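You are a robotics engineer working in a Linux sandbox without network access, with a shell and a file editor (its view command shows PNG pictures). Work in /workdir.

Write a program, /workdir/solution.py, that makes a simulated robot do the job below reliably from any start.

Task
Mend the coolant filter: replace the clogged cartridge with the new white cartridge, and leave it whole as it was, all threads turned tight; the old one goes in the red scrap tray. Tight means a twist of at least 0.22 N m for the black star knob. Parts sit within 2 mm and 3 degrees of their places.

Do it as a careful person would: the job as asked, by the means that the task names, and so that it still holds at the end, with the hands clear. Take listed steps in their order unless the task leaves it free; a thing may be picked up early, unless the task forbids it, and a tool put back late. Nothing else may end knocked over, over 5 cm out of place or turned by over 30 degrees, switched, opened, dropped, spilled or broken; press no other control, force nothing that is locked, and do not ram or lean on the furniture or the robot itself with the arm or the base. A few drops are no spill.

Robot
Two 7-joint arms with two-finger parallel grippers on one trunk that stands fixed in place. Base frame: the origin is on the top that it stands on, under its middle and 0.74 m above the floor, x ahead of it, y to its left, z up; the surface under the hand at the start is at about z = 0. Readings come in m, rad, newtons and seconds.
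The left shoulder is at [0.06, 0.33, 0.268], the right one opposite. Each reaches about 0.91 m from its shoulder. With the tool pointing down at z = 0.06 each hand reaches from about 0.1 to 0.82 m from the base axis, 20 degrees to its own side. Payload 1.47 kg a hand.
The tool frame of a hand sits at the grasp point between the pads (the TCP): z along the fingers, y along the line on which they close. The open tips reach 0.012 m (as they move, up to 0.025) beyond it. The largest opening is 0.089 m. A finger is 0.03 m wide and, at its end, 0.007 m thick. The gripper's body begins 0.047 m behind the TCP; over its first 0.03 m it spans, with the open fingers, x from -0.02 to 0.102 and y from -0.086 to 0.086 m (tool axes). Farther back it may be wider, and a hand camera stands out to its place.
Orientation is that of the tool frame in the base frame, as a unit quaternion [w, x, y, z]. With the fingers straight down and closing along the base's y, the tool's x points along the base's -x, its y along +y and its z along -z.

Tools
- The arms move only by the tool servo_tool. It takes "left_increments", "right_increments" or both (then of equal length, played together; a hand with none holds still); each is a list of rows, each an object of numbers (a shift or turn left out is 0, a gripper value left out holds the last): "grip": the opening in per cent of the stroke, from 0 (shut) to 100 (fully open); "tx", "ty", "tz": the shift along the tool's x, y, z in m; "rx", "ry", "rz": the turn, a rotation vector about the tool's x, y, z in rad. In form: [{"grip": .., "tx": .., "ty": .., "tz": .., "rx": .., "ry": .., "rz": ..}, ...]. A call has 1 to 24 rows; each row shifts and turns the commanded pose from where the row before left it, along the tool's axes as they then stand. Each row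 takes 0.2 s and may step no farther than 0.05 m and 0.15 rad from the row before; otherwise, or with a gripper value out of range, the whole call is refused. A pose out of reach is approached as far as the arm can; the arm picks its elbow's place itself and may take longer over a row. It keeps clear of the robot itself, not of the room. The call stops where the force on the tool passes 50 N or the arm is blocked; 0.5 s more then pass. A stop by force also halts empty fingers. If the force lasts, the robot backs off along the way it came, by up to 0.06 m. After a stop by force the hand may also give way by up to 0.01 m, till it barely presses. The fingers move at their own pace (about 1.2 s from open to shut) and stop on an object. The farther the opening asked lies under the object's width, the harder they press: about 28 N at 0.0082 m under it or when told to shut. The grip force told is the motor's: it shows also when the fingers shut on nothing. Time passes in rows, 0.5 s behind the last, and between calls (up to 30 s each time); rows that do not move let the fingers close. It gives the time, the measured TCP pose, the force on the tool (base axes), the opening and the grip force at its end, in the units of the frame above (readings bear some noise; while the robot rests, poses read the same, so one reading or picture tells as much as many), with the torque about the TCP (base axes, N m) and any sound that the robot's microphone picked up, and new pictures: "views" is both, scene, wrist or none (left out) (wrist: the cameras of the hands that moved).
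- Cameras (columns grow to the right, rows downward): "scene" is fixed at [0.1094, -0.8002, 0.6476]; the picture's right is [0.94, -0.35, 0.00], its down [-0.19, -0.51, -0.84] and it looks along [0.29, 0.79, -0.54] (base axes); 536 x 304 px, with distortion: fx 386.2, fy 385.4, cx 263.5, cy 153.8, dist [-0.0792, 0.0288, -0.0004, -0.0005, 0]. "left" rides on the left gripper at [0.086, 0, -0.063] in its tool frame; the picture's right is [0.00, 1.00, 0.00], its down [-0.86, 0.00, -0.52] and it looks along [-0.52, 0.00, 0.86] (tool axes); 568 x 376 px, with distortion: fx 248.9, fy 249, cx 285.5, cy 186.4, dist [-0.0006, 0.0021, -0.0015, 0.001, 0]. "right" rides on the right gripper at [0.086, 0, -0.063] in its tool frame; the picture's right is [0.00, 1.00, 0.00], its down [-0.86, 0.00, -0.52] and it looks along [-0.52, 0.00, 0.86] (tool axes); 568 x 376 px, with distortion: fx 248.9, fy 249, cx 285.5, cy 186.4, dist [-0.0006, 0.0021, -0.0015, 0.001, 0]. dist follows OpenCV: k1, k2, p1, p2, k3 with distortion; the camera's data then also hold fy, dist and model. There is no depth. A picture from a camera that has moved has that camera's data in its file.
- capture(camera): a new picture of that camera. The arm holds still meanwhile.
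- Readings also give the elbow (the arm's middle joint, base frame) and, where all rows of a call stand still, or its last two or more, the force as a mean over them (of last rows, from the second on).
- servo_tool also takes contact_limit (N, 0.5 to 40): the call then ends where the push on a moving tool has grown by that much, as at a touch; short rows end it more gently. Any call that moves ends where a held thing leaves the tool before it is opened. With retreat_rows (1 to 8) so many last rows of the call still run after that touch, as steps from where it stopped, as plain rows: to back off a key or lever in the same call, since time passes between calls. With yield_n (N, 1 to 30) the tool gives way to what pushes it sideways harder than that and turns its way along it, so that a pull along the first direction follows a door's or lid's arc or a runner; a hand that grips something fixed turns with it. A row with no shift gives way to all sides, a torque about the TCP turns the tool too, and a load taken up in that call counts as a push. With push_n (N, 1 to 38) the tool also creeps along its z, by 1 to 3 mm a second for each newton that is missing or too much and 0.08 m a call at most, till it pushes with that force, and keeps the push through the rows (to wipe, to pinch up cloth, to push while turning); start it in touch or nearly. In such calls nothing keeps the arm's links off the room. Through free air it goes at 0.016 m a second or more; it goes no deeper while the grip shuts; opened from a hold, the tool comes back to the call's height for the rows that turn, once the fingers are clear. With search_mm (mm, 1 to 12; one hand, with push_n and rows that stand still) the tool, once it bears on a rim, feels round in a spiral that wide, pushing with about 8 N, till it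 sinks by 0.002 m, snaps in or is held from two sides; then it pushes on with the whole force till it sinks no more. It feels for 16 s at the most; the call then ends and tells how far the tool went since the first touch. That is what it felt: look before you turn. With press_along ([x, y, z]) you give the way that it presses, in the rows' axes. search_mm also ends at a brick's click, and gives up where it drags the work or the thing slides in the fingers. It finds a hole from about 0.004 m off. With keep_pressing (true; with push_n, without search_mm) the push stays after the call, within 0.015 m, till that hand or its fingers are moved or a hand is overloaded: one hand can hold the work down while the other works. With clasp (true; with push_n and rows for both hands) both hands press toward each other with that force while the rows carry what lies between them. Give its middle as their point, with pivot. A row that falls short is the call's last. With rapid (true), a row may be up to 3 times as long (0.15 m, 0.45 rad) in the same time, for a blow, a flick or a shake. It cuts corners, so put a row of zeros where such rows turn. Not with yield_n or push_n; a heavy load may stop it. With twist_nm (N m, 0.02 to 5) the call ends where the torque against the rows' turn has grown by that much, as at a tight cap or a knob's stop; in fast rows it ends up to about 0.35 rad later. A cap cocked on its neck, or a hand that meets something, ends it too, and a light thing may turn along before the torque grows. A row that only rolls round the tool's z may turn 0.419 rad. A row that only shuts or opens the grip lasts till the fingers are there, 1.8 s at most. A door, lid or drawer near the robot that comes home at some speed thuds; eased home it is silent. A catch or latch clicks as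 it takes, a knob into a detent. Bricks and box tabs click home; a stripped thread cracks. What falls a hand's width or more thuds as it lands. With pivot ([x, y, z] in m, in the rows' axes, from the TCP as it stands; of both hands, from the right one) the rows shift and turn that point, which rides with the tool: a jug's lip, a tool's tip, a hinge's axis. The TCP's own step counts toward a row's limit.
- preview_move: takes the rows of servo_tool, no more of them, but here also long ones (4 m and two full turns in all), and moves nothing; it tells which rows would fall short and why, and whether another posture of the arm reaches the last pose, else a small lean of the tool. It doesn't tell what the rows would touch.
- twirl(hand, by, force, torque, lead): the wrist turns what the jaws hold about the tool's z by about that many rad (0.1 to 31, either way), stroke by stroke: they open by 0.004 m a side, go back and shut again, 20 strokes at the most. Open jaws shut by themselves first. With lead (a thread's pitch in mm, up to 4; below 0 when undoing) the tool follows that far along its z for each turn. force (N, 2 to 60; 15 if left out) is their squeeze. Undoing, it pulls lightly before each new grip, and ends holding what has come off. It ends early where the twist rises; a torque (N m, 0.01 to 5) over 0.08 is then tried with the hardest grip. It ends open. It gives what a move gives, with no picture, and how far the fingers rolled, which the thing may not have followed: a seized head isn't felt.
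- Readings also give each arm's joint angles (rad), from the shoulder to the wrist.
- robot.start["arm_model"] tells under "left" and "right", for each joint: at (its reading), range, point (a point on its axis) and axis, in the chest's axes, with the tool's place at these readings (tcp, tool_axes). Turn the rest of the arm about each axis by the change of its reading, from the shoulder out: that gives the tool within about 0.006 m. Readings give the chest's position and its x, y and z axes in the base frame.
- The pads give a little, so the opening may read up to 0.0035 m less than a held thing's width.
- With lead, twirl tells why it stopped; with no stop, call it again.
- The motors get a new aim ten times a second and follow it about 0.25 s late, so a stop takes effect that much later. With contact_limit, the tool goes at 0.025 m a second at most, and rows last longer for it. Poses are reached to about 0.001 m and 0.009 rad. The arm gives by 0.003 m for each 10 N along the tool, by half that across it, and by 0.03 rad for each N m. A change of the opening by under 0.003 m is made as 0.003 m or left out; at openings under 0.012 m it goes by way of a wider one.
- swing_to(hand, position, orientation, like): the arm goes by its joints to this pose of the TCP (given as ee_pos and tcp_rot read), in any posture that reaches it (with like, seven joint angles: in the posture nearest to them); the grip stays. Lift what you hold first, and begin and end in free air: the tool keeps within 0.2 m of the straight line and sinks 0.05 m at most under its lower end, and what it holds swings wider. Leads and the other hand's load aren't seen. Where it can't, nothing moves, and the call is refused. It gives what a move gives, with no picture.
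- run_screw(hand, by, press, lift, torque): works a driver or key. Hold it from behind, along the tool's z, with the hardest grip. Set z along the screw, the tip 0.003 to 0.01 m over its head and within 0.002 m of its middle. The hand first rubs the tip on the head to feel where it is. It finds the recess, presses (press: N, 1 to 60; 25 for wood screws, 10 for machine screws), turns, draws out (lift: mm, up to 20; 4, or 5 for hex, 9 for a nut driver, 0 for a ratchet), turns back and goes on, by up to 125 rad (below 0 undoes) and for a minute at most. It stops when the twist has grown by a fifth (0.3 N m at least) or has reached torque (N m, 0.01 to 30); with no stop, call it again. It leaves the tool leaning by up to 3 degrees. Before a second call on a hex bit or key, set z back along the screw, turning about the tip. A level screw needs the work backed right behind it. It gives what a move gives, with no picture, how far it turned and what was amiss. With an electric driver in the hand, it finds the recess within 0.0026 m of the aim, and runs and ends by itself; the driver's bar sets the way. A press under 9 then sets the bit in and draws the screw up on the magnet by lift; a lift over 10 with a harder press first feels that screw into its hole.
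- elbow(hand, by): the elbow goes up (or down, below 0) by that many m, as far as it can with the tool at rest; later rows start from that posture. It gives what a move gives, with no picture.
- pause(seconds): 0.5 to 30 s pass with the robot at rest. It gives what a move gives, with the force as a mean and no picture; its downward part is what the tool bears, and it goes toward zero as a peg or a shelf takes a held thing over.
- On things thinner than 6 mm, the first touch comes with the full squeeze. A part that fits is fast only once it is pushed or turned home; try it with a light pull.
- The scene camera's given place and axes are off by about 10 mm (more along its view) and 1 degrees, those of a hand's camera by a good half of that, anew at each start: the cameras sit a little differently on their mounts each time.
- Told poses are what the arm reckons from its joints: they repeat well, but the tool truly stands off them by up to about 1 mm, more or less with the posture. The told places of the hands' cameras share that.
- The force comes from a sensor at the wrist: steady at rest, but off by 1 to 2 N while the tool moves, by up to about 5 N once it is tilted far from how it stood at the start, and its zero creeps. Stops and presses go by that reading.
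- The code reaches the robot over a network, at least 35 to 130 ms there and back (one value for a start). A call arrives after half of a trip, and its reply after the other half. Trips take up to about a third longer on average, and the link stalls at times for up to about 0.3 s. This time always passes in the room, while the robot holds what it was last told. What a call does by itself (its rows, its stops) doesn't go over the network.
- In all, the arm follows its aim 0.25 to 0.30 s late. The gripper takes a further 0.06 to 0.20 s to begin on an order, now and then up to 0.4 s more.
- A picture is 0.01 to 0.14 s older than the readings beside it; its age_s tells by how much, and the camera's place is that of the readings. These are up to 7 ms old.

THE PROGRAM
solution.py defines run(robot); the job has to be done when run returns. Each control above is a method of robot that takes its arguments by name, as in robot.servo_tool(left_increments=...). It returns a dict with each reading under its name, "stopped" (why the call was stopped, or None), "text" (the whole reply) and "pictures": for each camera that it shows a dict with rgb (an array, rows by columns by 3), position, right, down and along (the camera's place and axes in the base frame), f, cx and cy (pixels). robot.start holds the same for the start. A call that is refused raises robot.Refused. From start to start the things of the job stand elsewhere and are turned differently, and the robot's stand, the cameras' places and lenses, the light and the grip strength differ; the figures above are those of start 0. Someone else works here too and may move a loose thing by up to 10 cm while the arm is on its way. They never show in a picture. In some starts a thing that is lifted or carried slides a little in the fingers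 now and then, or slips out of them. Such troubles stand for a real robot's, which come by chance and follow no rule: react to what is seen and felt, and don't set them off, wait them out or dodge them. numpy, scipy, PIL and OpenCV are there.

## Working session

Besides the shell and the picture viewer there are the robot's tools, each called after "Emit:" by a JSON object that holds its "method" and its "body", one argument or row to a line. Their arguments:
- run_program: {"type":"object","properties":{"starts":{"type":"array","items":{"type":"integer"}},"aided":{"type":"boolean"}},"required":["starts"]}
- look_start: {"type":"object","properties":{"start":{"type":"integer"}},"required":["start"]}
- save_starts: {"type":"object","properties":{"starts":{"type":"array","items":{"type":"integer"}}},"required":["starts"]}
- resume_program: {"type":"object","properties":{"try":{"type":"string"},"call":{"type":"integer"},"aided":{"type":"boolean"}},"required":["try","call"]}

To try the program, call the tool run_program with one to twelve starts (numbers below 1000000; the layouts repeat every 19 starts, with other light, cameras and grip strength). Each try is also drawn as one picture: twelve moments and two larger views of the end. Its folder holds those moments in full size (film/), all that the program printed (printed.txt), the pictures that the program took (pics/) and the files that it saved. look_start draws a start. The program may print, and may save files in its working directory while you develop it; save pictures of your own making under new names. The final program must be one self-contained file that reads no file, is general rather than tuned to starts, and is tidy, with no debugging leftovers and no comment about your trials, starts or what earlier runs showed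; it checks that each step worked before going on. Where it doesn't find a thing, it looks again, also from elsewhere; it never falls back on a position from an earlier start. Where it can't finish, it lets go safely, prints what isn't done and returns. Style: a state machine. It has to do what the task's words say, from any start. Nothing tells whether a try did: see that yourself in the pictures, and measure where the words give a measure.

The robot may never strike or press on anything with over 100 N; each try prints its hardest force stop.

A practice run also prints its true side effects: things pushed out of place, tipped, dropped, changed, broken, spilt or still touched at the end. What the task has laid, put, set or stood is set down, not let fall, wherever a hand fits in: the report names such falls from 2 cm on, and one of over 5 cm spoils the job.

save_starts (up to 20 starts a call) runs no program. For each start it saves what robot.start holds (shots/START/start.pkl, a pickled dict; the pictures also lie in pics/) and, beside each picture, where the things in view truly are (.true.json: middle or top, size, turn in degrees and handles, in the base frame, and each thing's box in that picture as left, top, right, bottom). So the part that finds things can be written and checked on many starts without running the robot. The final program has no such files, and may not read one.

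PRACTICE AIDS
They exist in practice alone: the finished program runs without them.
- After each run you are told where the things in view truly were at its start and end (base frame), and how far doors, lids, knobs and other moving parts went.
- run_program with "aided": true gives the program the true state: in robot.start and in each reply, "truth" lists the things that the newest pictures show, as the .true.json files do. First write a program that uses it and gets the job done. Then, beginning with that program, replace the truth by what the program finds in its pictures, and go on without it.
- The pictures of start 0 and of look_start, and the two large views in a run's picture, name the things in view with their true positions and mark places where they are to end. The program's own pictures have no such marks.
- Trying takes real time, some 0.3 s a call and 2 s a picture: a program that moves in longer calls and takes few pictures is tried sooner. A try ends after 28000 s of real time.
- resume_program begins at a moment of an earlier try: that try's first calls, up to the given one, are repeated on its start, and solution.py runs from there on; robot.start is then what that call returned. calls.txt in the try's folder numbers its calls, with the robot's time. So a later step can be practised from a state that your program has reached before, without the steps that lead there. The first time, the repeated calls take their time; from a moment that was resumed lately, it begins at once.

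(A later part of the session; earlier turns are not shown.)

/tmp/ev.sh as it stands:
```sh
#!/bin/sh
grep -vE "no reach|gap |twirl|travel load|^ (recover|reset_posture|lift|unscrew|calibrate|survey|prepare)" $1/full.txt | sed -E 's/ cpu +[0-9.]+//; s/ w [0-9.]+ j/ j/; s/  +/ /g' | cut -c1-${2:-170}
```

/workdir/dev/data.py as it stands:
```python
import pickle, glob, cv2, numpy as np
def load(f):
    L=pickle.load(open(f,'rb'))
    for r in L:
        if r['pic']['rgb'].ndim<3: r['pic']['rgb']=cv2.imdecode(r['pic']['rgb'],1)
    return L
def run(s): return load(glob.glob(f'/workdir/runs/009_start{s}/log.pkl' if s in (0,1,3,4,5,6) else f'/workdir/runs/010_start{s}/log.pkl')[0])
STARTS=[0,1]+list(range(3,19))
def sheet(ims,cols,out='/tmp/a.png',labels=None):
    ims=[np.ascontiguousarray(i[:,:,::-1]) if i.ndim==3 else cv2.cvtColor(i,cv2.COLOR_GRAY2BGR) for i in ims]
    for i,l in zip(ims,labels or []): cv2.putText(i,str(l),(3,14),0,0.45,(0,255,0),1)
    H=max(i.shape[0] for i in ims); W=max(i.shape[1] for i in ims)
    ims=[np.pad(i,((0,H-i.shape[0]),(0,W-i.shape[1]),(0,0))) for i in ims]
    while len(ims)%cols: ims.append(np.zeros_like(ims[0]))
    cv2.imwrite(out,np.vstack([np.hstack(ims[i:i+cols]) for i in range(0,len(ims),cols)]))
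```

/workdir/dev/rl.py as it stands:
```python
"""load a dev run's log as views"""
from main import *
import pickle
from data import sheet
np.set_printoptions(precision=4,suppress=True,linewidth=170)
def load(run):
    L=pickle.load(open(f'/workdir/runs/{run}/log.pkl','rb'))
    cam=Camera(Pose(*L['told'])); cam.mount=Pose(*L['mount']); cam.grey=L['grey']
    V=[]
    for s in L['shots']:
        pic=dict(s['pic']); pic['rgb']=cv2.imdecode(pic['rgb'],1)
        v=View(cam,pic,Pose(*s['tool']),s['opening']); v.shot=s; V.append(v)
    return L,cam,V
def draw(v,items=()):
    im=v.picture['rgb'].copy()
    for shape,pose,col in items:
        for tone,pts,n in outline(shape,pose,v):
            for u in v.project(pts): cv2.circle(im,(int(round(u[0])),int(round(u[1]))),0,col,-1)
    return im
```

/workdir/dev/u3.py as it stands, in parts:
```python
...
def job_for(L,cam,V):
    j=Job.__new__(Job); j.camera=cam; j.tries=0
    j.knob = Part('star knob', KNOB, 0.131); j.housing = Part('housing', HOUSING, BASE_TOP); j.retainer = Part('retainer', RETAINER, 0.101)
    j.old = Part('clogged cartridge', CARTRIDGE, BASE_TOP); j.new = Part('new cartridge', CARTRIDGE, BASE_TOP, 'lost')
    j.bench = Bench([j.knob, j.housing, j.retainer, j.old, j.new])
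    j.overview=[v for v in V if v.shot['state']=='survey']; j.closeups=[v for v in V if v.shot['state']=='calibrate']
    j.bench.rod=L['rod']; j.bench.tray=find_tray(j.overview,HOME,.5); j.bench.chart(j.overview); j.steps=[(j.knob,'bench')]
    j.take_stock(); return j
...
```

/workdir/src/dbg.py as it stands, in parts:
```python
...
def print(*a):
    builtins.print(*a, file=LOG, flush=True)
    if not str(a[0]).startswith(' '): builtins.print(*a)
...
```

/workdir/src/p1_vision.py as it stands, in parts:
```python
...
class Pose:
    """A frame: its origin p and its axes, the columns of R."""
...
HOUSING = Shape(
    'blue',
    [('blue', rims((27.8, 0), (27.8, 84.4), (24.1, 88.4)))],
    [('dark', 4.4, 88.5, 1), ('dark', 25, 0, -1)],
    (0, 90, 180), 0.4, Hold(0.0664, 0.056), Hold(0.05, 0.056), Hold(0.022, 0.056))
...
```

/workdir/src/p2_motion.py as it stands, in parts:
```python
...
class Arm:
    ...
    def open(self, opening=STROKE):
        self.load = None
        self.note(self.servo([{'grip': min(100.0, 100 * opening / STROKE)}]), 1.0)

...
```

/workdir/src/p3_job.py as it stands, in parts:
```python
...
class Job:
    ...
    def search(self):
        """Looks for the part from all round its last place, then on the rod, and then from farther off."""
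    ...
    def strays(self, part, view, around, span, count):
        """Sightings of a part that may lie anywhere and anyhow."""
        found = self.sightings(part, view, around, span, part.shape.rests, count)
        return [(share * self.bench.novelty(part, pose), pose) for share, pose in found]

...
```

```bash
cd /workdir/runs; grep -h "regauge" 0[01]*/full.txt 02[0-1]*/full.txt 2>/dev/null | python3 -c "
import sys,re,numpy as np
v=[]
for l in sys.stdin:
    m=re.search(r'slide \[([^\]]*)\]',l)
    if m: v.append([float(x) for x in m.group(1).split(',')])
v=np.array(v); print(len(v)); n=np.linalg.norm(v,axis=1); print(np.sort(n)[-40:])
"; /tmp/ev.sh 027_start68 190 | sed -n 141,260p
```

```text
118
[0.42426407 0.42426407 0.42426407 0.43588989 0.4472136  0.5
 0.5        0.50990195 0.50990195 0.53851648 0.54772256 0.54772256
 0.54772256 0.54772256 0.59160798 0.6        0.6164414  0.63245553
 0.64031242 0.67082039 0.70710678 0.70710678 0.70710678 0.71414284
 0.72801099 0.76811457 0.80622577 0.81240384 0.83066239 0.86023253
 0.9        0.90553851 0.92736185 1.30384048 1.77482393 1.96468827
 2.310844   2.60192237 3.50570963 6.02162769]
 spot #59 [-0.002 -0.11 0.032] tilt 0.0 err [0.1, -0.4, 0.0] true tilt 0 share 0.91
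 locate new cartridge t 1025 [-0.002 -0.111 0.243 0.63 0. ] j [1.3, -1.0, 0.4, 2.7, 0.3, 1.4, -2.3]
 hover [-0.005 -0.113 0.066 0.628 -0.26 ] room 23
 grasp new cartridge t 1036 [-0.005 -0.113 0.066 0.629 -0.259] j [2.4, -0.6, -0.5, 3.1, -0.8, 0.8, -1.2]
 DROP new cartridge set_down [ 0.129 -0.127 0.128 0.06 -0.257]
 set_down new cartridge t 1046 [ 0.145 -0.133 0.129 -0.01 -0.257] j [1.9, -1.1, -0.6, 3.0, -0.8, 1.2, -1.2]
new cartridge: it slipped out of the fingers
 locate new cartridge t 1052 [ 0.145 -0.133 0.25 -0.01 -0.257] j [2.0, -1.1, -0.4, 2.7, -0.6, 1.6, -1.3]
 ranked 1.87 [ 0.137 -0.184 0.021] tilt 90.5 err [0.1, -1.1, -0.5] true tilt 90
 search new cartridge t 1075 [ 0.167 -0.093 0.24 -4.195 0.35 ] j [0.9, -0.6, 0.4, 2.5, -0.1, 1.4, 2.3]
 hover [ 0.137 -0.182 0.034 -1.468 -0.26 ] room 8
 spot #64 [ 0.137 -0.184 0.021] tilt 90.4 err [-0.0, -0.7, 0.3] true tilt 90 share 0.86
 locate new cartridge t 1102 [ 0.137 -0.182 0.084 -1.469 -0.26 ] j [1.7, -0.8, -0.6, 3.0, -0.6, 1.2, -0.0]
 hover [ 0.137 -0.182 0.035 -1.471 -0.26 ] room 8
 grasp new cartridge t 1111 [ 0.137 -0.182 0.035 -1.471 -0.26 ] j [1.7, -0.6, -0.7, 3.1, -0.6, 0.9, -0.0]
 set_down new cartridge t 1125 [ 0.459 -0.561 0.081 -5.34 -0.265] j [0.3, 0.4, -0.9, 2.2, 0.8, 0.9, 1.0]
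new cartridge: it slipped out of the fingers
 locate new cartridge t 1133 [ 0.459 -0.561 0.25 -5.34 -0.264] j [0.4, -0.1, -1.0, 2.1, 0.2, 1.1, 1.5]
 ranked 1.97 [ 0.475 -0.564 0.021] tilt 90.0 err [-0.9, 0.2, 0.0] true tilt 90
 search new cartridge t 1164 [ 0.459 -0.559 0.24 -5.963 0.349] j [1.9, -0.2, -2.3, 1.8, -0.4, 1.5, 2.6]
 hover [ 0.47 -0.571 0.033 -5.401 -0.5 ] room 7
 spot #69 [ 0.475 -0.564 0.021] tilt 89.6 err [-1.1, -0.3, 0.4] true tilt 90 share 0.90
 locate new cartridge t 1186 [ 0.47 -0.57 0.088 -5.4 -0.5 ] j [1.7, -0.3, -2.4, 2.2, 0.4, 0.7, 1.2]
 hover [ 0.471 -0.569 0.035 -5.398 -0.26 ] room 10
 grasp new cartridge t 1195 [ 0.471 -0.569 0.035 -5.398 -0.261] j [2.0, -0.4, -2.6, 2.2, 0.1, 0.5, 1.5]
 hover [ 0.66 -0.133 0.043 -1.571 1.13 ] room 4
 spot #71 [ 0.659 -0.127 0.032] tilt 0.0 err [-0.3, -0.1, -0.0] true tilt 180 share 0.66
 set_down new cartridge t 1218 [ 0.659 -0.133 0.099 -1.57 1.128] j [2.2, -1.6, -1.7, 1.6, -0.5, 0.9, -1.4]
 hover [ 0.659 -0.127 0.066 -1.571 0. ] room 46
 spot #72 [ 0.659 -0.127 0.032] tilt 0.0 err [-0.3, 0.1, -0.0] true tilt 180 share 0.96
 locate new cartridge t 1224 [ 0.659 -0.127 0.117 -1.57 0.001] j [2.8, -1.0, -2.0, 1.4, -0.9, 1.3, -0.8]
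 hover [ 0.659 -0.127 0.066 -1.571 0. ] room 46
 grasp new cartridge t 1233 [ 0.659 -0.127 0.066 -1.57 0.001] j [2.8, -1.1, -2.1, 1.4, -0.9, 1.2, -0.8]
 DROP new cartridge insert [ 0.449 -0.054 0.363 -0.888 -0.001]
 insert new cartridge t 1246 [ 0.408 -0.052 0.363 -0.752 0.003] j [2.5, 0.3, -2.0, 1.8, 0.3, 1.5, -1.9]
new cartridge: it slipped out of the fingers
 locate new cartridge t 1247 [ 0.408 -0.052 0.363 -0.751 0.003] j [2.5, 0.3, -2.0, 1.8, 0.3, 1.5, -2.0]
 ranked 1.28 [ 0.181 -0.002 0.021] tilt 89.7 err [-0.3, -0.8, -0.1] true tilt 90
 search new cartridge t 1271 [ 0.408 -0.052 0.31 -4.669 0.35 ] j [2.0, 0.3, -1.4, 1.7, -0.0, 1.6, 2.2]
 hover [ 0.183 -0.007 0.035 -1.072 0.26 ] room 10
 spot #77 [ 0.181 -0.002 0.021] tilt 90.6 err [0.1, -1.0, -0.0] true tilt 90 share 0.57
 locate new cartridge t 1299 [ 0.184 -0.007 0.084 -1.071 0.26 ] j [1.5, -0.2, -0.4, 2.8, 0.3, 0.4, -1.2]
 hover [ 0.184 -0.007 0.035 -1.076 0.26 ] room 11
 grasp new cartridge t 1306 [ 0.184 -0.007 0.035 -1.077 0.261] j [1.7, -0.0, -0.5, 2.8, 0.7, 0.3, -1.6]
 hover [ 0.456 -0.565 0.035 -2.199 0.248] room 16
 spot #79 [ 0.464 -0.565 0.021] tilt 89.4 err [-0.4, 0.4, 0.1] true tilt 90 share 0.93
 set_down new cartridge t 1327 [ 0.457 -0.564 0.086 -2.203 0.245] j [1.5, -0.4, -2.1, 2.3, -0.1, 0.7, -1.5]
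 hover [ 0.465 -0.563 0.035 -2.184 0. ] room 8
 spot #80 [ 0.464 -0.565 0.021] tilt 89.5 err [-0.4, 0.4, 0.4] true tilt 90 share 0.93
 locate new cartridge t 1330 [ 0.465 -0.563 0.085 -2.184 0.001] j [1.7, -0.3, -2.2, 2.2, -0.4, 0.7, -1.2]
 hover [ 0.465 -0.563 0.035 -2.186 0. ] room 8
 grasp new cartridge t 1339 [ 0.465 -0.563 0.035 -2.184 0.001] j [1.8, -0.5, -2.4, 2.2, -0.5, 0.7, -1.1]
 hover [ 0.66 -0.132 0.045 -1.571 1.13 ] room 6
 spot #82 [ 0.66 -0.138 0.032] tilt 0.0 err [0.2, -0.3, 0.0] true tilt 180 share 0.70
 set_down new cartridge t 1359 [ 0.66 -0.132 0.099 -1.573 1.131] j [2.3, -1.4, -1.9, 1.6, -0.1, 0.8, -1.6]
 hover [ 0.66 -0.138 0.066 -1.571 0. ] room 51
 spot #83 [ 0.66 -0.138 0.032] tilt 0.0 err [-0.1, -0.3, -0.0] true tilt 180 share 0.94
 locate new cartridge t 1366 [ 0.66 -0.138 0.117 -1.57 0. ] j [2.9, -0.8, -2.3, 1.4, -0.6, 1.2, -0.9]
 hover [ 0.66 -0.138 0.066 -1.571 0. ] room 49
 grasp new cartridge t 1374 [ 0.66 -0.138 0.066 -1.57 0.001] j [2.9, -0.9, -2.3, 1.4, -0.7, 1.1, -0.9]
 hover [ 0.21 -0.1 0.23 0. 0. ] room 23
 regauge #85 True slide [0.1, -0.2, -0.5] [ 0.21 -0.101 0.196] tilt 0.6 err [0.0, -0.2, -0.0] true tilt 180 over seat 122.0
 insert new cartridge t 1398 [ 0.21 -0.1 0.108 0. 0.004] j [3.0, 1.0, -2.0, 2.8, 1.0, 1.2, -2.9]
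 on_rod #86 [ 0.21 -0.1 0.074] tilt 0.0 err [-0.4, -0.2, -0.1] true tilt 180 over seat -0.1
 check_seat new cartridge t 1402 [ 0.21 -0.1 0.158 0. 0.004] j [3.1, 1.1, -2.2, 2.7, 0.8, 1.3, -2.9]
 hover [ 0.281 -0.64 0.036 -2.199 0. ] room 15
 spot #87 [ 0.341 -0.689 0.011] tilt 0.0 err [-0.1, 0.8, -0.3] true tilt 0 share 0.91
 hover [ 0.341 -0.689 0.036 -3.456 0. ] room -20
 spot #88 [ 0.341 -0.69 0.011] tilt 0.0 err [-0.5, 0.4, -0.3] true tilt 0 share 0.97
 locate retainer t 1426 [ 0.341 -0.689 0.098 -3.456 -0.001] j [1.7, -0.2, -2.6, 2.3, -0.1, 0.7, -0.5]
 hover [ 0.341 -0.69 0.046 -1.885 0. ] room -26
 DRAW retainer [ 0.341 -0.69 0.011] hand [-34.2, 11.1]
 draw_clear retainer t 1449 [ 0.298 -0.676 0.095 -1.889 0.001] j [1.3, -0.1, -2.3, 2.4, -0.1, 0.7, -2.2]
 hover [ 0.306 -0.678 0.036 -3.456 0. ] room 13
 spot #89 [ 0.3 -0.677 0.011] tilt 0.0 err [-0.1, 0.5, -0.3] true tilt 0 share 0.97
 locate retainer t 1458 [ 0.306 -0.678 0.086 -3.454 -0. ] j [1.2, -0.2, -2.2, 2.4, -0.2, 0.7, -0.5]
 hover [ 0.3 -0.677 0.036 -3.456 0. ] room 18
 grasp retainer t 1466 [ 0.3 -0.677 0.036 -3.455 -0.001] j [1.3, -0.3, -2.3, 2.4, -0.4, 0.6, -0.3]
 DROP retainer insert [ 0.313 -0.161 0.179 -0.711 -0. ]
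 insert retainer t 1481 [ 0.286 -0.139 0.131 -0.514 -0.002] j [2.9, 0.8, -2.2, 2.7, 0.7, 1.1, -2.5]
retainer: it slipped out of the fingers
 locate retainer t 1486 [ 0.286 -0.139 0.25 -0.514 -0.002] j [2.8, 0.9, -2.4, 2.5, 0.6, 1.4, -2.5]
 ranked 1.91 [ 0.308 -0.161 0.011] tilt 0.0 err [-0.2, -0.1, -0.3] true tilt 0
 search retainer t 1500 [ 0.286 -0.139 0.24 -2.636 0.349] j [3.0, 1.2, -2.5, 2.8, 0.8, 1.2, -0.4]
 hover [ 0.308 -0.161 0.036 -2.199 0. ] room -17
 spot #93 [ 0.308 -0.161 0.011] tilt 0.0 err [-0.3, -0.1, -0.3] true tilt 0 share 0.97
 locate retainer t 1513 [ 0.308 -0.161 0.168 -2.202 -0.001] j [3.0, 0.7, -2.5, 2.7, 0.5, 1.1, -0.7]
 hover [ 0.308 -0.158 0.046 -1.676 0. ] room -9
 DRAW retainer [ 0.308 -0.161 0.011] hand [-34.2, -11.1]
 draw_clear retainer t 1537 [ 0.265 -0.173 0.095 -1.678 0.003] j [2.8, 0.9, -2.1, 2.9, 0.9, 1.1, -1.5]
 travel TIGHT [2, 15, 21] z [11, 13, 13, 13, 13, 13, 13, 13, 13, 13, 13, 13, 13, 13, 13, 13, 13, 13, 13, 13, 13, 13, 13, 13, 13, 12]
 hover [ 0.273 -0.171 0.039 -4.084 0.26 ] room 6
 spot #94 [ 0.265 -0.175 0.011] tilt 0.0 err [0.0, -0.3, -0.3] true tilt 0 share 0.65
 hover [ 0.264 -0.174 0.039 -4.084 0.26 ] room 7
 spot #95 NONE true [0.265, -0.175, 0.011] tilt 0 
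 locate retainer t 1556 [ 0.265 -0.174 0.089 -4.083 0.262] j [3.0, 0.9, -2.0, 2.9, 0.7, 0.9, 1.2]
retainer: it is not where it was expected
 locate retainer t 1566 [ 0.265 -0.175 0.25 -4.082 0.264] j [2.8, 1.3, -2.3, 2.6, 0.6, 1.5, 1.0]
 ranked 1.74 [ 0.265 -0.175 0.011] tilt 0.0 err [-0.2, -0.4, -0.3] true tilt 0
 search retainer t 1597 [ 0.268 -0.173 0.24 -4.696 0.35 ] j [3.0, 0.8, -2.4, 2.5, 0.2, 1.4, 2.0]
 hover [ 0.264 -0.174 0.039 -4.084 0.26 ] room 7
 spot #99 NONE true [0.265, -0.175, 0.011] tilt 0 
 locate retainer t 1609 [ 0.264 -0.174 0.089 -4.084 0.26 ] j [2.9, 1.1, -1.9, 2.9, 0.9, 1.1, 1.1]
retainer: it is not where it was expected
 locate retainer t 1618 [ 0.264 -0.175 0.25 -4.084 0.26 ] j [2.8, 1.3, -2.3, 2.6, 0.6, 1.6, 1.0]
 ranked 1.57 [ 0.265 -0.175 0.011] tilt 0.0 err [-0.5, -0.3, -0.3] true tilt 0
 search retainer t 1649 [ 0.268 -0.174 0.24 -4.794 0.348] j [3.0, 0.7, -2.4, 2.5, 0.2, 1.5, 2.1]
 locate retainer t 1649 [ 0.268 -0.174 0.24 -4.794 0.348] j [3.0, 0.7, -2.4, 2.5, 0.2, 1.5, 2.1]
 hover [ 0.265 -0.175 0.05 -3.56 0.4 ] room 2
 DRAW retainer [ 0.265 -0.175 0.011] hand [29.1, 21.2]
 draw_clear retainer t 1676 [ 0.302 -0.149 0.099 -3.56 0.398] j [2.8, 1.6, -1.7, 2.8, 1.3, 1.2, 0.4]
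 hover [ 0.294 -0.154 0.036 -2.199 0. ] room -3
 spot #103 [ 0.293 -0.155 0.011] tilt 0.0 err [-0.4, -1.0, 0.7] true tilt 0 share 0.95
 locate retainer t 1689 [ 0.294 -0.154 0.126 -2.202 0. ] j [3.0, 0.6, -2.3, 2.8, 0.6, 0.9, -0.7]
 hover [ 0.292 -0.162 0.046 -1.676 0. ] room 2
 DRAW retainer [ 0.293 -0.155 0.011] hand [11.1, 34.2]
 draw_clear retainer t 1710 [ 0.306 -0.119 0.095 -1.674 -0.001] j [2.7, 0.6, -1.9, 2.7, 0.8, 0.9, -1.3]
 hover [ 0.304 -0.121 0.036 -0.628 0. ] room -9
 spot #104 [ 0.305 -0.12 0.011] tilt 0.0 err [-0.9, -1.2, -0.3] true tilt 0 share 0.94
 locate retainer t 1722 [ 0.304 -0.121 0.117 -0.629 -0. ] j [2.8, 0.6, -2.1, 2.7, 0.6, 0.9, -2.3]
```

```bash
cd /workdir/runs; /tmp/ev.sh 027_start68 190 | sed -n 261,400p; python3 -c "
import pickle
s=pickle.load(open('/workdir/shots/0/start.pkl','rb'))
import pprint; pprint.pprint(s['arm_model']['right'])"
```

```text
 hover [ 0.305 -0.12 0.036 -0.628 0. ] room -8
 grasp retainer t 1730 [ 0.305 -0.12 0.037 -0.629 -0. ] j [2.5, 0.3, -1.7, 2.7, 0.7, 0.5, -2.3]
 hover [ 0.209 -0.1 0.2 0. 0. ] room 18
 regauge #106 True slide [0.1, -0.1, 0.3] [ 0.21 -0.1 0.173] tilt 0.4 err [-0.1, -0.5, 0.4] true tilt 1 over seat 61.7
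 insert retainer t 1747 [ 0.21 -0.1 0.138 0.004 -0.004] j [3.1, 1.1, -2.1, 2.8, 0.9, 1.3, -2.9]
 on_rod #107 [ 0.21 -0.1 0.112] tilt 0.0 err [-0.2, -1.0, 0.4] true tilt 0 over seat 0.7
 check_seat retainer t 1750 [ 0.21 -0.1 0.188 0.004 -0.002] j [3.1, 1.1, -2.3, 2.7, 0.8, 1.4, -2.9]
 hover [ 0.298 -0.218 0.078 -1.571 0. ] room 26
 spot #108 [ 0.29 -0.223 0.044] tilt 0.0 err [-0.0, -1.3, -0.8] true tilt 0 share 0.97
 hover [ 0.29 -0.223 0.078 -1.571 0. ] room 32
 spot #109 [ 0.29 -0.223 0.044] tilt 0.0 err [-0.2, -1.2, -0.8] true tilt 0 share 0.96
 locate housing t 1766 [ 0.29 -0.223 0.128 -1.573 0. ] j [3.1, 0.7, -2.6, 2.9, 0.5, 1.0, -1.5]
 hover [ 0.29 -0.223 0.078 -1.571 0. ] room 32
 grasp housing t 1776 [ 0.29 -0.223 0.078 -1.569 -0. ] j [2.8, 0.7, -2.2, 2.9, 0.8, 0.9, -1.7]
 hover [ 0.21 -0.1 0.241 0. 0. ] room 28
 regauge #111 False slide [0.0, 0.0, 0.0] [ 0.21 -0.101 0.207] tilt 0.2 err [-15.4, 1.5, 23.8] true tilt 24 over seat 120.6
 insert housing t 1788 [ 0.21 -0.1 0.24 0. 0.001] j [3.1, 1.1, -2.4, 2.6, 0.7, 1.5, -2.8]
 hover [ 0.3 -0.22 0.078 -1.571 0. ] room 26
 set_down housing t 1794 [ 0.301 -0.218 0.108 -1.571 -0.001] j [2.4, 1.3, -2.0, 2.8, 1.1, 1.4, -2.0]
housing: the arm fell short
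housing: it found no way there; nothing moved
 set_down housing t 1817 [ 0.278 -0.642 0.11 -2.206 -0.007] j [1.0, 0.2, -2.0, 2.5, 0.3, 0.7, -2.1]
housing: the arm fell short
housing: it found no way there; nothing moved
 set_down housing t 1839 [ 0.282 -0.642 0.109 -2.828 -0.001] j [1.3, 0.1, -2.3, 2.5, 0.2, 0.7, -1.4]
housing: the arm fell short
housing: it found no way there; nothing moved
 set_down housing t 1862 [ 0.283 -0.641 0.109 -3.457 0.004] j [1.4, 0.1, -2.3, 2.5, 0.2, 0.7, -0.8]
housing: the arm fell short
housing: it found no way there; nothing moved
 set_down housing t 1885 [ 0.282 -0.642 0.109 -4.087 0.004] j [1.5, 0.1, -2.4, 2.5, 0.1, 0.7, -0.1]
housing: the arm fell short
housing: it slipped out of the fingers
 locate housing t 1894 [ 0.28 -0.64 0.25 -4.086 0.005] j [1.5, 0.4, -2.5, 2.3, 0.3, 1.2, -0.2]
 ranked 1.87 [ 0.258 -0.631 0.044] tilt 0.0 err [-0.3, 0.1, -0.8] true tilt 0
 search housing t 1921 [ 0.28 -0.64 0.24 -6.294 0.349] j [1.9, 0.1, -2.7, 2.1, -0.2, 1.4, 2.4]
 hover [ 0.258 -0.631 0.078 -1.571 0. ] room 18
 spot #115 [ 0.258 -0.631 0.044] tilt 0.0 err [-0.1, -0.2, -0.8] true tilt 0 share 0.97
 locate housing t 1942 [ 0.258 -0.631 0.128 -1.571 -0.002] j [1.6, 0.3, -2.6, 2.6, 0.2, 0.8, -2.7]
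 hover [ 0.258 -0.631 0.078 -1.571 0. ] room 18
 grasp housing t 1953 [ 0.258 -0.631 0.078 -1.571 -0. ] j [1.5, 0.1, -2.5, 2.6, 0.1, 0.6, -2.6]
 insert housing t 1958 [ 0.335 -0.539 0.156 -1.3 0.002] j [1.8, 0.4, -2.5, 2.6, 0.3, 0.9, -2.7]
housing: it slipped out of the fingers
 locate housing t 1965 [ 0.335 -0.539 0.25 -1.301 0. ] j [1.8, 0.5, -2.6, 2.4, 0.3, 1.2, -2.7]
 ranked 1.89 [ 0.305 -0.585 0.044] tilt 0.0 err [-1.1, -0.0, -0.8] true tilt 0
 search housing t 1988 [ 0.335 -0.539 0.24 -6.095 0.351] j [1.7, 0.3, -2.3, 2.2, -0.0, 1.4, 2.3]
 hover [ 0.305 -0.585 0.078 -3.142 0. ] room 19
 spot #120 [ 0.305 -0.585 0.044] tilt 0.0 err [-1.4, 0.1, -0.8] true tilt 0 share 0.96
 locate housing t 2009 [ 0.305 -0.585 0.128 -3.144 0.002] j [1.8, 0.3, -2.6, 2.6, 0.2, 0.8, -1.0]
 hover [ 0.305 -0.585 0.078 -3.142 0. ] room 20
 grasp housing t 2018 [ 0.304 -0.585 0.078 -3.141 0. ] j [1.7, 0.1, -2.5, 2.7, 0.1, 0.6, -0.9]
 hover [ 0.21 -0.1 0.24 0. 0. ] room 28
 regauge #122 True slide [0.5, -0.3, -0.2] [ 0.209 -0.101 0.206] tilt 0.3 err [0.1, -0.7, -0.5] true tilt 0 over seat 120.3
 insert housing t 2044 [ 0.211 -0.1 0.119 0. 0.006] j [3.0, 1.0, -2.1, 2.8, 0.9, 1.2, -2.9]
 on_rod #123 [ 0.21 -0.1 0.087] tilt 0.0 err [-0.1, -0.1, -0.3] true tilt 0 over seat 0.5
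 check_seat housing t 2048 [ 0.21 -0.1 0.169 0. 0.005] j [3.1, 1.1, -2.2, 2.7, 0.8, 1.4, -2.9]
 hover [ 0.34 -0.3 0.031 -0.938 0. ] room 49
 spot #124 [ 0.34 -0.3 0.011] tilt 0.0 err [-0.5, -0.7, -0.6] true tilt 0 share 0.78
 locate star knob t 2059 [ 0.341 -0.3 0.081 -0.937 0. ] j [2.6, 0.5, -2.4, 2.9, 0.5, 0.7, -2.4]
 hover [ 0.34 -0.3 0.031 -0.948 0. ] room 49
 grasp star knob t 2068 [ 0.34 -0.3 0.031 -0.948 -0. ] j [2.5, 0.2, -2.3, 2.9, 0.4, 0.4, -2.4]
 hover [ 0.21 -0.1 0.195 -0.012 0. ] room 18
 regauge #126 True slide [-0.1, -0.0, -0.2] [ 0.21 -0.1 0.175] tilt 0.5 err [-0.7, -0.2, -0.2] true tilt 1 over seat 32.4
 regauge #127 True slide [-0.0, -0.0, -0.1] [ 0.21 -0.101 0.15 ] tilt 0.9 err [0.2, -0.8, 0.2] true tilt 1 over seat 7.8
 insert star knob t 2088 [ 0.21 -0.101 0.17 -0.016 0.002] j [3.1, 1.1, -2.2, 2.7, 0.8, 1.4, -2.9]
 tighten star knob t 2252 [ 0.21 -0.1 0.212 -2.919 0.007] j [3.1, 1.1, -2.3, 2.6, 0.7, 1.5, 0.1]
 hover [ 0.21 -0.1 0.162 0. 0. ] room 93
 on_rod #128 [ 0.21 -0.1 0.143] tilt 0.0 err [-0.3, -0.2, 1.1] true tilt 0 over seat 0.6
 hover [ 0.21 -0.1 0.162 -0.086 0. ] room 93
 check_knob star knob t 2286 [ 0.21 -0.1 0.211 -0.12 -0.015] j [3.0, 1.1, -2.3, 2.6, 0.7, 1.5, -2.7]
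Done: the new cartridge is in, the knob is tight and the clogged cartridge is in the tray.
 finish t 2288 [ 0.21 -0.1 0.38 -0.12 -0.015] j [2.9, 1.0, -2.5, 2.1, 0.5, 1.9, -2.7]
{'at': [1.08193, -0.73409, -0.42394, 2.17276, -0.27943, 1.65475, -2.40576],
 'axis': [[0.0, 0.0, 1.0],
          [-0.8829, 0.4696, 0.0],
          [-0.3146, -0.5915, 0.7424],
          [-0.6614, 0.6976, 0.2756],
          [0.7394, 0.6682, 0.0829],
          [-0.6705, 0.7419, 0.0007],
          [-0.0011, -0.0001, -1.0]],
 'point': [[0.06, -0.33, 0.0],
           [0.06, -0.33, 0.0],
           [-0.0322, -0.5033, 0.2176],
           [0.0036, -0.4821, 0.2496],
           [0.2666, -0.2733, 0.3522],
           [0.2666, -0.2733, 0.3522],
           [0.3229, -0.2223, 0.2552]],
 'range': [[-3.05433, 3.05433],
           [-2.02458, 2.05949],
           [-3.05433, 3.05433],
           [-0.05236, 3.15905],
           [-3.05433, 3.05433],
           [-1.65806, 3.10669],
           [-3.05433, 3.05433]],
 'slides': [False, False, False, False, False, False, False],
 'tcp': [0.3227, -0.2223, 0.1054],
 'tool_axes': [[-1.0, 0.0009, 0.0011],
               [0.0009, 1.0, -0.0001],
               [-0.0011, -0.0001, -1.0]]}
```

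```bash
cd /workdir/runs; grep -nE "^ (grasp|lift|insert|set_down|recover|reset_posture) +housing" 027_start68/full.txt | cut -c1-150; cd ../dev; cat > u13.py <<'E'
from rl import *
import sys
L,cam,V=load('027_start68')
ims=[]
for k in (111,122):
    v=V[k]; g=Pose(*v.shot['grip']); ims.append(draw(v,[(HOUSING,v.tool@g,(255,0,0))])); print(v.opening,[t for t in v.shot['truth'] if 'housing' in t['name']])
cv2.imwrite('/tmp/a.png',np.hstack(ims)[...,::-1])
E
python u13.py
```

```text
25: grasp       housing           t   343 cpu  0.1 [ 0.21  -0.1    0.12   0.     0.001] w 0.0559 j [1.0, -0.5, -0.0, 2.9, -0.0, 0.8, -2.1]
26: lift        housing           t   345 cpu  0.0 [ 0.21  -0.1    0.236 -0.     0.001] w 0.0559 j [1.0, -0.7, 0.0, 2.6, 0.0, 1.2, -2.2]
31: set_down    housing           t   356 cpu  0.4 [ 0.48  -0.32   0.103 -1.255  0.004] w 0.0559 j [0.5, 0.0, -0.4, 2.4, 0.0, 0.7, -1.9]
33: recover     housing           t   364 cpu  0.0 [ 0.48  -0.32   0.25  -1.257  0.004] w 0.0559 j [0.4, -0.2, -0.4, 2.2, -0.1, 1.2, -1.8]
36: set_down    housing           t   369 cpu  0.3 [ 0.32  -0.441  0.103 -1.572  0.   ] w 0.0559 j [0.1, -0.5, -0.5, 2.9, -0.4, 0.8, -1.7]
38: recover     housing           t   376 cpu  0.0 [ 0.32  -0.44   0.25  -1.572  0.   ] w 0.0559 j [0.1, -0.7, -0.4, 2.6, -0.3, 1.3, -1.7]
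41: set_down    housing           t   380 cpu  0.3 [ 0.46  -0.46   0.103 -1.574  0.   ] w 0.0559 j [0.2, 0.0, -0.6, 2.4, 0.0, 0.7, -1.9]
43: recover     housing           t   388 cpu  0.0 [ 0.46  -0.46   0.25  -1.573  0.   ] w 0.0559 j [0.2, -0.2, -0.5, 2.2, -0.1, 1.2, -1.8]
46: set_down    housing           t   393 cpu  0.3 [ 0.22  -0.561  0.103 -2.196 -0.004] w 0.0559 j [-0.3, -0.6, -0.7, 2.8, -0.5, 0.8, -1.5]
48: recover     housing           t   400 cpu  0.0 [ 0.22  -0.561  0.25  -2.196 -0.004] w 0.0559 j [-0.3, -0.8, -0.5, 2.6, -0.4, 1.3, -1.6]
51: set_down    housing           t   408 cpu  0.3 [ 0.6   -0.399  0.103 -1.26   0.004] w 0.0559 j [0.2, 0.4, -0.4, 1.9, 0.2, 0.9, -2.2]
53: recover     housing           t   416 cpu  0.0 [ 0.6   -0.399  0.25  -1.26   0.003] w 0.0559 j [0.2, 0.3, -0.4, 1.7, 0.1, 1.2, -2.1]
56: set_down    housing           t   422 cpu  0.3 [ 0.361 -0.582  0.102 -1.88  -0.006] w 0.0559 j [-0.1, -0.1, -0.6, 2.5, -0.1, 0.7, -1.9]
58: recover     housing           t   429 cpu  0.0 [ 0.361 -0.582  0.25  -1.88  -0.004] w 0.0559 j [-0.1, -0.3, -0.6, 2.3, -0.2, 1.2, -1.8]
61: set_down    housing           t   436 cpu  0.3 [ 0.601 -0.26   0.102 -1.261 -0.002] w 0.0559 j [0.3, 0.4, -0.2, 1.9, 0.1, 0.8, -1.8]
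63: recover     housing           t   443 cpu  0.0 [ 0.601 -0.26   0.25  -1.261 -0.002] w 0.0559 j [0.3, 0.2, -0.2, 1.7, 0.0, 1.2, -1.8]
66: set_down    housing           t   453 cpu  0.4 [ 0.181 -0.681  0.103 -2.515 -0.001] w 0.0559 j [-0.4, -0.2, -0.8, 2.6, -0.2, 0.7, -1.7]
68: recover     housing           t   460 cpu  0.0 [ 0.181 -0.681  0.25  -2.515 -0.002] w 0.0559 j [-0.5, -0.4, -0.7, 2.3, -0.3, 1.2, -1.6]
71: set_down    housing           t   467 cpu  0.3 [ 0.4   -0.379  0.102 -1.257 -0.004] w 0.0559 j [0.2, -0.2, -0.3, 2.7, -0.1, 0.7, -1.9]
73: recover     housing           t   474 cpu  0.0 [ 0.4   -0.38   0.25  -1.257 -0.004] w 0.0559 j [0.2, -0.5, -0.3, 2.4, -0.1, 1.2, -1.9]
76: set_down    housing           t   480 cpu  0.3 [ 0.36  -0.7    0.102 -1.883  0.004] w 0.0559 j [-0.2, 0.3, -0.7, 2.2, 0.2, 0.8, -2.3]
78: recover     housing           t   488 cpu  0.0 [ 0.36  -0.7    0.25  -1.883  0.004] w 0.0559 j [-0.2, 0.0, -0.7, 2.0, 0.0, 1.2, -2.2]
81: set_down    housing           t   500 cpu  0.4 [ 0.3   -0.001  0.103 -0.315  0.002] w 0.0559 j [0.7, -0.0, 0.2, 2.4, 0.0, 0.7, -1.9]
83: recover     housing           t   507 cpu  0.0 [ 0.3   -0.001  0.25  -0.315  0.002] w 0.0559 j [0.7, -0.2, 0.2, 2.2, 0.1, 1.2, -1.9]
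85: set_down    housing           t   510 cpu  0.2 [ 0.31  -0.19   0.217 -1.367  0.001] w 0.0191 j [0.4, -0.6, 0.1, 2.6, 0.1, 1.1, -1.3]
87: recover     housing           t   514 cpu  0.0 [ 0.31  -0.19   0.25  -1.366 -0.001] w 0.0821 j [0.4, -0.7, 0.1, 2.6, 0.1, 1.3, -1.3]
98: grasp       housing           t   616 cpu  0.1 [ 0.133 -0.666  0.038 -6.536 -0.499] w 0.0557 j [-1.0, 0.0, -0.6, 2.7, 1.1, 0.5, 0.8]
99: lift        housing           t   621 cpu  0.0 [ 0.158 -0.666  0.062 -6.537 -0.498] w 0.0557 j [-0.9, -0.1, -0.5, 2.8, 1.0, 0.5, 1.1]
103: set_down    housing           t   647 cpu  1.6 [ 0.304 -0.227  0.121 -0.94   1.097] w 0.0821 j [1.5, -1.3, -1.7, 2.5, -0.4, 1.3, -1.8]
355: grasp       housing           t  1776 cpu  0.3 [ 0.29  -0.223  0.078 -1.569 -0.   ] w 0.0559 j [2.8, 0.7, -2.2, 2.9, 0.8, 0.9, -1.7]
356: lift        housing           t  1779 cpu  0.0 [ 0.29  -0.223  0.103 -1.566 -0.002] w 0.0552 j [3.1, 0.7, -2.5, 2.9, 0.5, 0.9, -1.5]
361: insert      housing           t  1788 cpu  0.3 [ 0.21  -0.1    0.24   0.     0.001] w 0.0547 j [3.1, 1.1, -2.4, 2.6, 0.7, 1.5, -2.8]
364: set_down    housing           t  1794 cpu  0.3 [ 0.301 -0.218  0.108 -1.571 -0.001] w 0.0552 j [2.4, 1.3, -2.0, 2.8, 1.1, 1.4, -2.0]
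366: recover     housing           t  1799 cpu  0.0 [ 0.3   -0.22   0.22  -1.568 -0.   ] w 0.0552 j [2.4, 1.3, -2.3, 2.6, 0.8, 1.6, -2.0]
367: reset_posture housing           t  1809 cpu  0.0 [ 0.299 -0.22   0.43  -1.568 -0.   ] w 0.0545 j [2.2, 1.0, -2.6, 2.0, 0.5, 2.0, -1.9]
369: recover     housing           t  1810 cpu  0.0 [ 0.299 -0.22   0.43  -1.568 -0.   ] w 0.0545 j [2.2, 1.0, -2.6, 2.0, 0.5, 2.0, -1.9]
371: set_down    housing           t  1817 cpu  0.3 [ 0.278 -0.642  0.11  -2.206 -0.007] w 0.0545 j [1.0, 0.2, -2.0, 2.5, 0.3, 0.7, -2.1]
373: recover     housing           t  1822 cpu  0.0 [ 0.277 -0.639  0.22  -2.204 -0.   ] w 0.0545 j [1.2, 0.5, -2.3, 2.4, 0.4, 1.1, -2.3]
374: reset_posture housing           t  1832 cpu  0.0 [ 0.277 -0.639  0.43  -2.204  0.001] w 0.0545 j [1.1, 0.4, -2.4, 1.7, 0.3, 1.7, -2.2]
376: recover     housing           t  1834 cpu  0.0 [ 0.277 -0.639  0.43  -2.204  0.002] w 0.0545 j [1.1, 0.4, -2.4, 1.7, 0.3, 1.7, -2.2]
378: set_down    housing           t  1839 cpu  0.3 [ 0.282 -0.642  0.109 -2.828 -0.001] w 0.0545 j [1.3, 0.1, -2.3, 2.5, 0.2, 0.7, -1.4]
380: recover     housing           t  1845 cpu  0.0 [ 0.28  -0.64   0.22  -2.828 -0.003] w 0.0545 j [1.4, 0.4, -2.4, 2.4, 0.3, 1.1, -1.5]
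381: reset_posture housing           t  1855 cpu  0.0 [ 0.28  -0.64   0.43  -2.828 -0.003] w 0.0545 j [1.4, 0.4, -2.5, 1.7, 0.2, 1.7, -1.5]
383: recover     housing           t  1856 cpu  0.0 [ 0.28  -0.64   0.43  -2.828 -0.002] w 0.0545 j [1.4, 0.4, -2.5, 1.7, 0.2, 1.7, -1.5]
385: set_down    housing           t  1862 cpu  0.3 [ 0.283 -0.641  0.109 -3.457  0.004] w 0.0541 j [1.4, 0.1, -2.3, 2.5, 0.2, 0.7, -0.8]
387: recover     housing           t  1868 cpu  0.0 [ 0.281 -0.64   0.221 -3.459  0.001] w 0.0541 j [1.5, 0.4, -2.5, 2.4, 0.2, 1.1, -0.8]
388: reset_posture housing           t  1878 cpu  0.0 [ 0.281 -0.64   0.43  -3.458  0.001] w 0.0541 j [1.4, 0.4, -2.6, 1.7, 0.2, 1.7, -0.8]
390: recover     housing           t  1879 cpu  0.0 [ 0.281 -0.64   0.43  -3.458  0.001] w 0.0541 j [1.4, 0.4, -2.6, 1.7, 0.2, 1.7, -0.8]
392: set_down    housing           t  1885 cpu  0.3 [ 0.282 -0.642  0.109 -4.087  0.004] w 0.0545 j [1.5, 0.1, -2.4, 2.5, 0.1, 0.7, -0.1]
394: recover     housing           t  1887 cpu  0.0 [ 0.28  -0.64   0.146 -4.082  0.004] w 0.0315 j [1.5, 0.2, -2.4, 2.5, 0.2, 0.8, -0.2]
395: reset_posture housing           t  1887 cpu  0.0 [ 0.28  -0.64   0.146 -4.082  0.004] w 0.0315 j [1.5, 0.2, -2.4, 2.5, 0.2, 0.8, -0.2]
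397: recover     housing           t  1894 cpu  0.0 [ 0.28  -0.64   0.25  -4.086  0.005] w 0.0817 j [1.5, 0.4, -2.5, 2.3, 0.3, 1.2, -0.2]
405: grasp       housing           t  1953 cpu  0.3 [ 0.258 -0.631  0.078 -1.571 -0.   ] w 0.0559 j [1.5, 0.1, -2.5, 2.6, 0.1, 0.6, -2.6]
406: lift        housing           t  1955 cpu  0.0 [ 0.258 -0.631  0.103 -1.571  0.   ] w 0.0559 j [1.6, 0.2, -2.6, 2.6, 0.1, 0.7, -2.7]
408: insert      housing           t  1958 cpu  0.2 [ 0.335 -0.539  0.156 -1.3    0.002] w 0.0113 j [1.8, 0.4, -2.5, 2.6, 0.3, 0.9, -2.7]
410: recover     housing           t  1965 cpu  0.0 [ 0.335 -0.539  0.25  -1.301  0.   ] w 0.0821 j [1.8, 0.5, -2.6, 2.4, 0.3, 1.2, -2.7]
418: grasp       housing           t  2018 cpu  0.2 [ 0.304 -0.585  0.078 -3.141  0.   ] w 0.0557 j [1.7, 0.1, -2.5, 2.7, 0.1, 0.6, -0.9]
419: lift        housing           t  2023 cpu  0.0 [ 0.292 -0.607  0.103 -3.14   0.   ] w 0.0557 j [1.7, 0.2, -2.6, 2.6, 0.2, 0.7, -1.0]
428: insert      housing           t  2044 cpu  0.4 [ 0.211 -0.1    0.119  0.     0.006] w 0.0557 j [3.0, 1.0, -2.1, 2.8, 0.9, 1.2, -2.9]
0.0547 [{'name': 'blue filter housing', 'centre': [0.225, -0.102, 0.183], 'size': [0.056, 0.056, 0.089], 'yaw': -44.0, 'tilt': 24, 'foot_top_z': [0.127, 0.24]}]
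0.0557 [{'name': 'blue filter housing', 'centre': [0.209, -0.1, 0.207], 'size': [0.056, 0.056, 0.089], 'yaw': -78.0, 'tilt': 0, 'foot_top_z': [0.162, 0.251]}]
```

View /tmp/a.png

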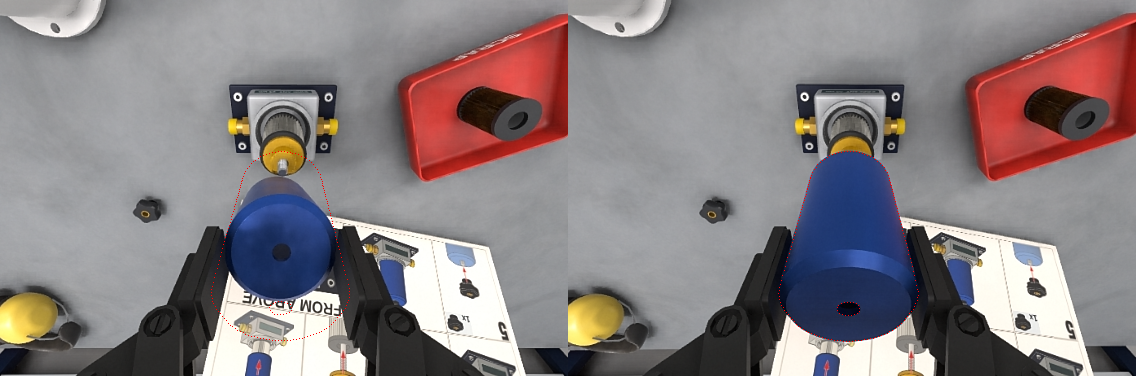

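```bash
cd /workdir; cp -r src /tmp/src_rework2; cat /tmp/sub.py; cat dev/u3.py; cd dev; cat > u14.py <<'E'
from u3 import *
import cProfile,pstats,resource
L,cam,V=load('027_start62'); j=job_for(L,cam,V)
print(resource.getrusage(0).ru_maxrss/1e3)
j.knob.place='lost'
p=cProfile.Profile(); p.enable()
for k in (25,26,33): print(len(j.strays(j.knob,V[k],V[k].tool.p,0.3,20)))
p.disable(); pstats.Stats(p).sort_stats('cumtime').print_stats(22)
print(resource.getrusage(0).ru_maxrss/1e3)
E
python u14.py | cut -c1-150
```

```text
def sub(f,a,b,n=1):
    f='/workdir/src/'+f
    s=open(f).read(); assert s.count(a)>=1,(f,a); open(f,'w').write(s.replace(a,b) if n==0 else s.replace(a,b,n))
V,M,J='p1_vision.py','p2_motion.py','p3_job.py'
"""collect search events: finds per view, with truth"""
from rl import *
import glob,os,sys,time
NAMES = {'star knob': 'black star knob', 'housing': 'blue filter housing', 'retainer': 'yellow retainer', 'clogged cartridge': 'clogged cartridge', 'new cartridge': 'white cartridge'}
def job_for(L,cam,V):
    j=Job.__new__(Job); j.camera=cam; j.tries=0
    j.knob = Part('star knob', KNOB, 0.131); j.housing = Part('housing', HOUSING, BASE_TOP); j.retainer = Part('retainer', RETAINER, 0.101)
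    j.old = Part('clogged cartridge', CARTRIDGE, BASE_TOP); j.new = Part('new cartridge', CARTRIDGE, BASE_TOP, 'lost')
    j.bench = Bench([j.knob, j.housing, j.retainer, j.old, j.new])
    j.overview=[v for v in V if v.shot['state']=='survey']; j.closeups=[v for v in V if v.shot['state']=='calibrate']
    j.bench.rod=L['rod']; j.bench.tray=find_tray(j.overview,HOME,.5); j.bench.chart(j.overview); j.steps=[(j.knob,'bench')]
    j.take_stock(); return j
def events(run):
    L,cam,V=load(run); j=None; i=0; T={}
    while i<len(V):
        s=V[i].shot
        if s['state']!='search':
            T.update({t['name']:t for t in s['truth']}); i+=1; continue
        k=i
        while k<len(V) and V[k].shot['state']=='search' and k-i<13: T.update({t['name']:t for t in V[k].shot['truth']}); k+=1
        if j is None: j=job_for(L,cam,V)
        part=next(p for p in j.bench.parts if p.name==s['part'])
        for p in j.bench.parts:
            t=T.get(NAMES[p.name]); p.place='rod'
            if t and apart(t['centre'],j.bench.rod)>.02: p.place='bench'; p.pose=p.shape.resting(np.array(t['centre']),0)
        part.place='lost'; part.pose=Pose(*s['pose'])
        seen=any(t['name']==NAMES[part.name] for v in V[i:k] for t in v.shot['truth'])
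        yield j,part,V[i:k],T.get(NAMES[part.name]),seen,i
        i=k
if __name__=='__main__':
    out={}
    runs=sorted(os.path.basename(r) for r in glob.glob('/workdir/runs/0[12][90]_start*') if os.path.basename(r)[:3] in('019','020'))[int(sys.argv[1])::2]
    for run in runs:
        n=collections=None; last=None
        for j,part,W,t,seen,i in events(run):
            key=(part.name,tuple(t['centre']) if t else None)
            if key==last: continue
            last=key
            t0=time.process_time()
            finds=[j.sightings(part,v,v.tool.p,.25 if n<3 else .35,part.shape.rests,8) for n,v in enumerate(W)]
            out[run,i]=[[(s,p.p,p.R) for s,p in f] for f in finds]
            print(run,i,part.name,len(W),'%.0fs'%(time.process_time()-t0),flush=True)
    pickle.dump(out,open('/tmp/finds%s.pkl'%sys.argv[1],'wb'))
466.812
295
303
282
         8107516 function calls in 14.991 seconds

   Ordered by: cumulative time
   List reduced from 202 to 22 due to restriction <22>

   ncalls  tottime  percall  cumtime  percall filename:lineno(function)
        3    0.001    0.000   14.991    4.997 /workdir/dev/main.py:1321(strays)
        3    0.001    0.000   14.924    4.975 /workdir/dev/main.py:1315(sightings)
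        3    0.008    0.003   14.923    4.974 /workdir/dev/main.py:498(find)
      919    0.680    0.001    9.886    0.011 /workdir/dev/main.py:404(fit)
     7955    1.405    0.000    5.893    0.001 /workdir/dev/main.py:352(outline)
       60    0.276    0.005    4.559    0.076 /workdir/dev/main.py:469(match)
    73432    2.549    0.000    4.434    0.000 /workdir/dev/main.py:308(project)
    10186    0.896    0.000    2.195    0.000 /workdir/dev/main.py:319(shows)
   306851    1.153    0.000    1.153    0.000 {method 'reduce' of 'numpy.ufunc' objects}
    10151    0.477    0.000    1.039    0.000 /workdir/dev/main.py:390(edge_offsets)
    18078    0.144    0.000    0.873    0.000 /workdir/dev/main.py:339(contrast)
    44139    0.025    0.000    0.539    0.000 {method 'sum' of 'numpy.ndarray' objects}
    36159    0.078    0.000    0.528    0.000 /workdir/dev/main.py:247(sample)
   108683    0.046    0.000    0.436    0.000 {method 'max' of 'numpy.ndarray' objects}
    81447    0.032    0.000    0.421    0.000 /workdir/dev/main.py:285(eye)
    81863    0.157    0.000    0.391    0.000 /workdir/dev/main.py:58(__matmul__)


466.812
```

```bash
cd /workdir; grep -n "fit(" src/*.py dev/u*.py | grep -v "def fit" | cut -c1-170; python3 - <<'E'
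import pickle,numpy as np
from scipy.spatial.transform import Rotation as R
m=pickle.load(open('/workdir/shots/0/start.pkl','rb'))['arm_model']['right']
def fk(q):
    p=np.array(m['tcp']); A=np.array(m['tool_axes']).T
    for i in range(6,-1,-1):
        r=R.from_rotvec(np.array(m['axis'][i])/np.linalg.norm(m['axis'][i])*(q[i]-m['at'][i])).as_matrix(); c=np.array(m['point'][i])
        p=r@(p-c)+c; A=r@A
    return p+[0,0,.268],A
for q in ([.85,-.5,0,2.0,0,1.5,-2.3],[.85,-.5,0,2.08,0,1.58,-2.3],[.3,0,0,1.6,0,1.57,-2.3],[.3,0,0,1.55,0,1.59,-1.],[.3,0,0,1.5,0,1.64,-1.],[0,0,0,1.5,0,1.64,0]):
    p,A=fk(q); print(p.round(3),A[:,2].round(2),A[:,1].round(2))
E
```

```text
src/dbg.py:38:        if part.place != 'rod': print('    spot #%d' % (len(SHOTS) - 1), s.err(part, p), '' if p is None else 'share %.2f' % fit(part.shape, p, [view], slid
src/p1_vision.py:503:    found = [fit(shape, guess, [view], sliding(shape, guess)) for guess in guesses]
src/p3_job.py:191:            share, pose = fit(part.shape, part.pose, [self.look()], sliding(part.shape, part.pose), shown=0.3)
src/p3_job.py:419:        share, pose = fit(part.shape, part.pose, [view], sliding(part.shape, part.pose))
src/p3_job.py:438:        found = [fit(shape, guess, [view], about(guess.p, guess, shifts, [0.3 * UP])) for guess in guesses]
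src/p3_job.py:441:            share, pose = fit(shape, guess, [view], freedom, (12, 8, 5, 3, 2, 2))
src/p3_job.py:454:        share, pose = best_first(fit(shape, guess.nudged(np.r_[slide * axes[2], 0, 0, 0]), [view], freedom, (8, 5, 3, 2, 2), 0.3)
dev/u12.py:6:    pose=Pose(*s['pose']); sh,p=fit(shape,pose,[v],sliding(shape,pose))
dev/u2.py:15:            r=best_first(fit(KNOB,g,[v],sliding(KNOB,g),(8,5,3,2,2)) for h in range(0,360,20) for g in [KNOB.resting(c,0,math.radians(tilt),math.radians(h),m
dev/u6.py:12:                print('    ',[('%.2f'%fit(CARTRIDGE,g,[v],sliding(CARTRIDGE,g))[0],round(1e3*apart(CARTRIDGE.middle(g),c))) for g in match(CARTRIDGE,v,p,0,(9
dev/u7.py:19:                sh,p=best_first(m.fit(shape,g,[w],about(g.p,g,shifts,[.3*UP])) for g in guesses)[0]
dev/u7.py:24:                sh,p=best_first(m.fit(shape,guess.nudged(np.r_[sl*axes[2],0,0,0]),[w],fr,(8,5,3,2,2),.3) for sl in (0,.005))[0]
dev/u9.py:6:        v=V[k]; sh=CARTRIDGE if '62' in run else RETAINER; p=Pose(*v.shot['pose']); s,q=fit(sh,p,[v],sliding(sh,p)); print(run,k,s)
[ 0.292 -0.066  0.418] [ 0.09  0.11 -0.99] [-0.01  0.99  0.11]
[ 0.271 -0.089  0.377] [-0.01 -0.01 -1.  ] [-0.01  1.   -0.01]
[ 0.505 -0.192  0.38 ] [-0.03 -0.01 -1.  ] [ 0.52  0.86 -0.02]
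[ 0.509 -0.191  0.399] [ 0.  0. -1.] [ 0.96 -0.27  0.  ]
[ 0.504 -0.193  0.416] [ 0.  0. -1.] [ 0.96 -0.27  0.  ]
[ 0.525 -0.33   0.416] [ 0. -0. -1.] [ 0. -1.  0.]
```

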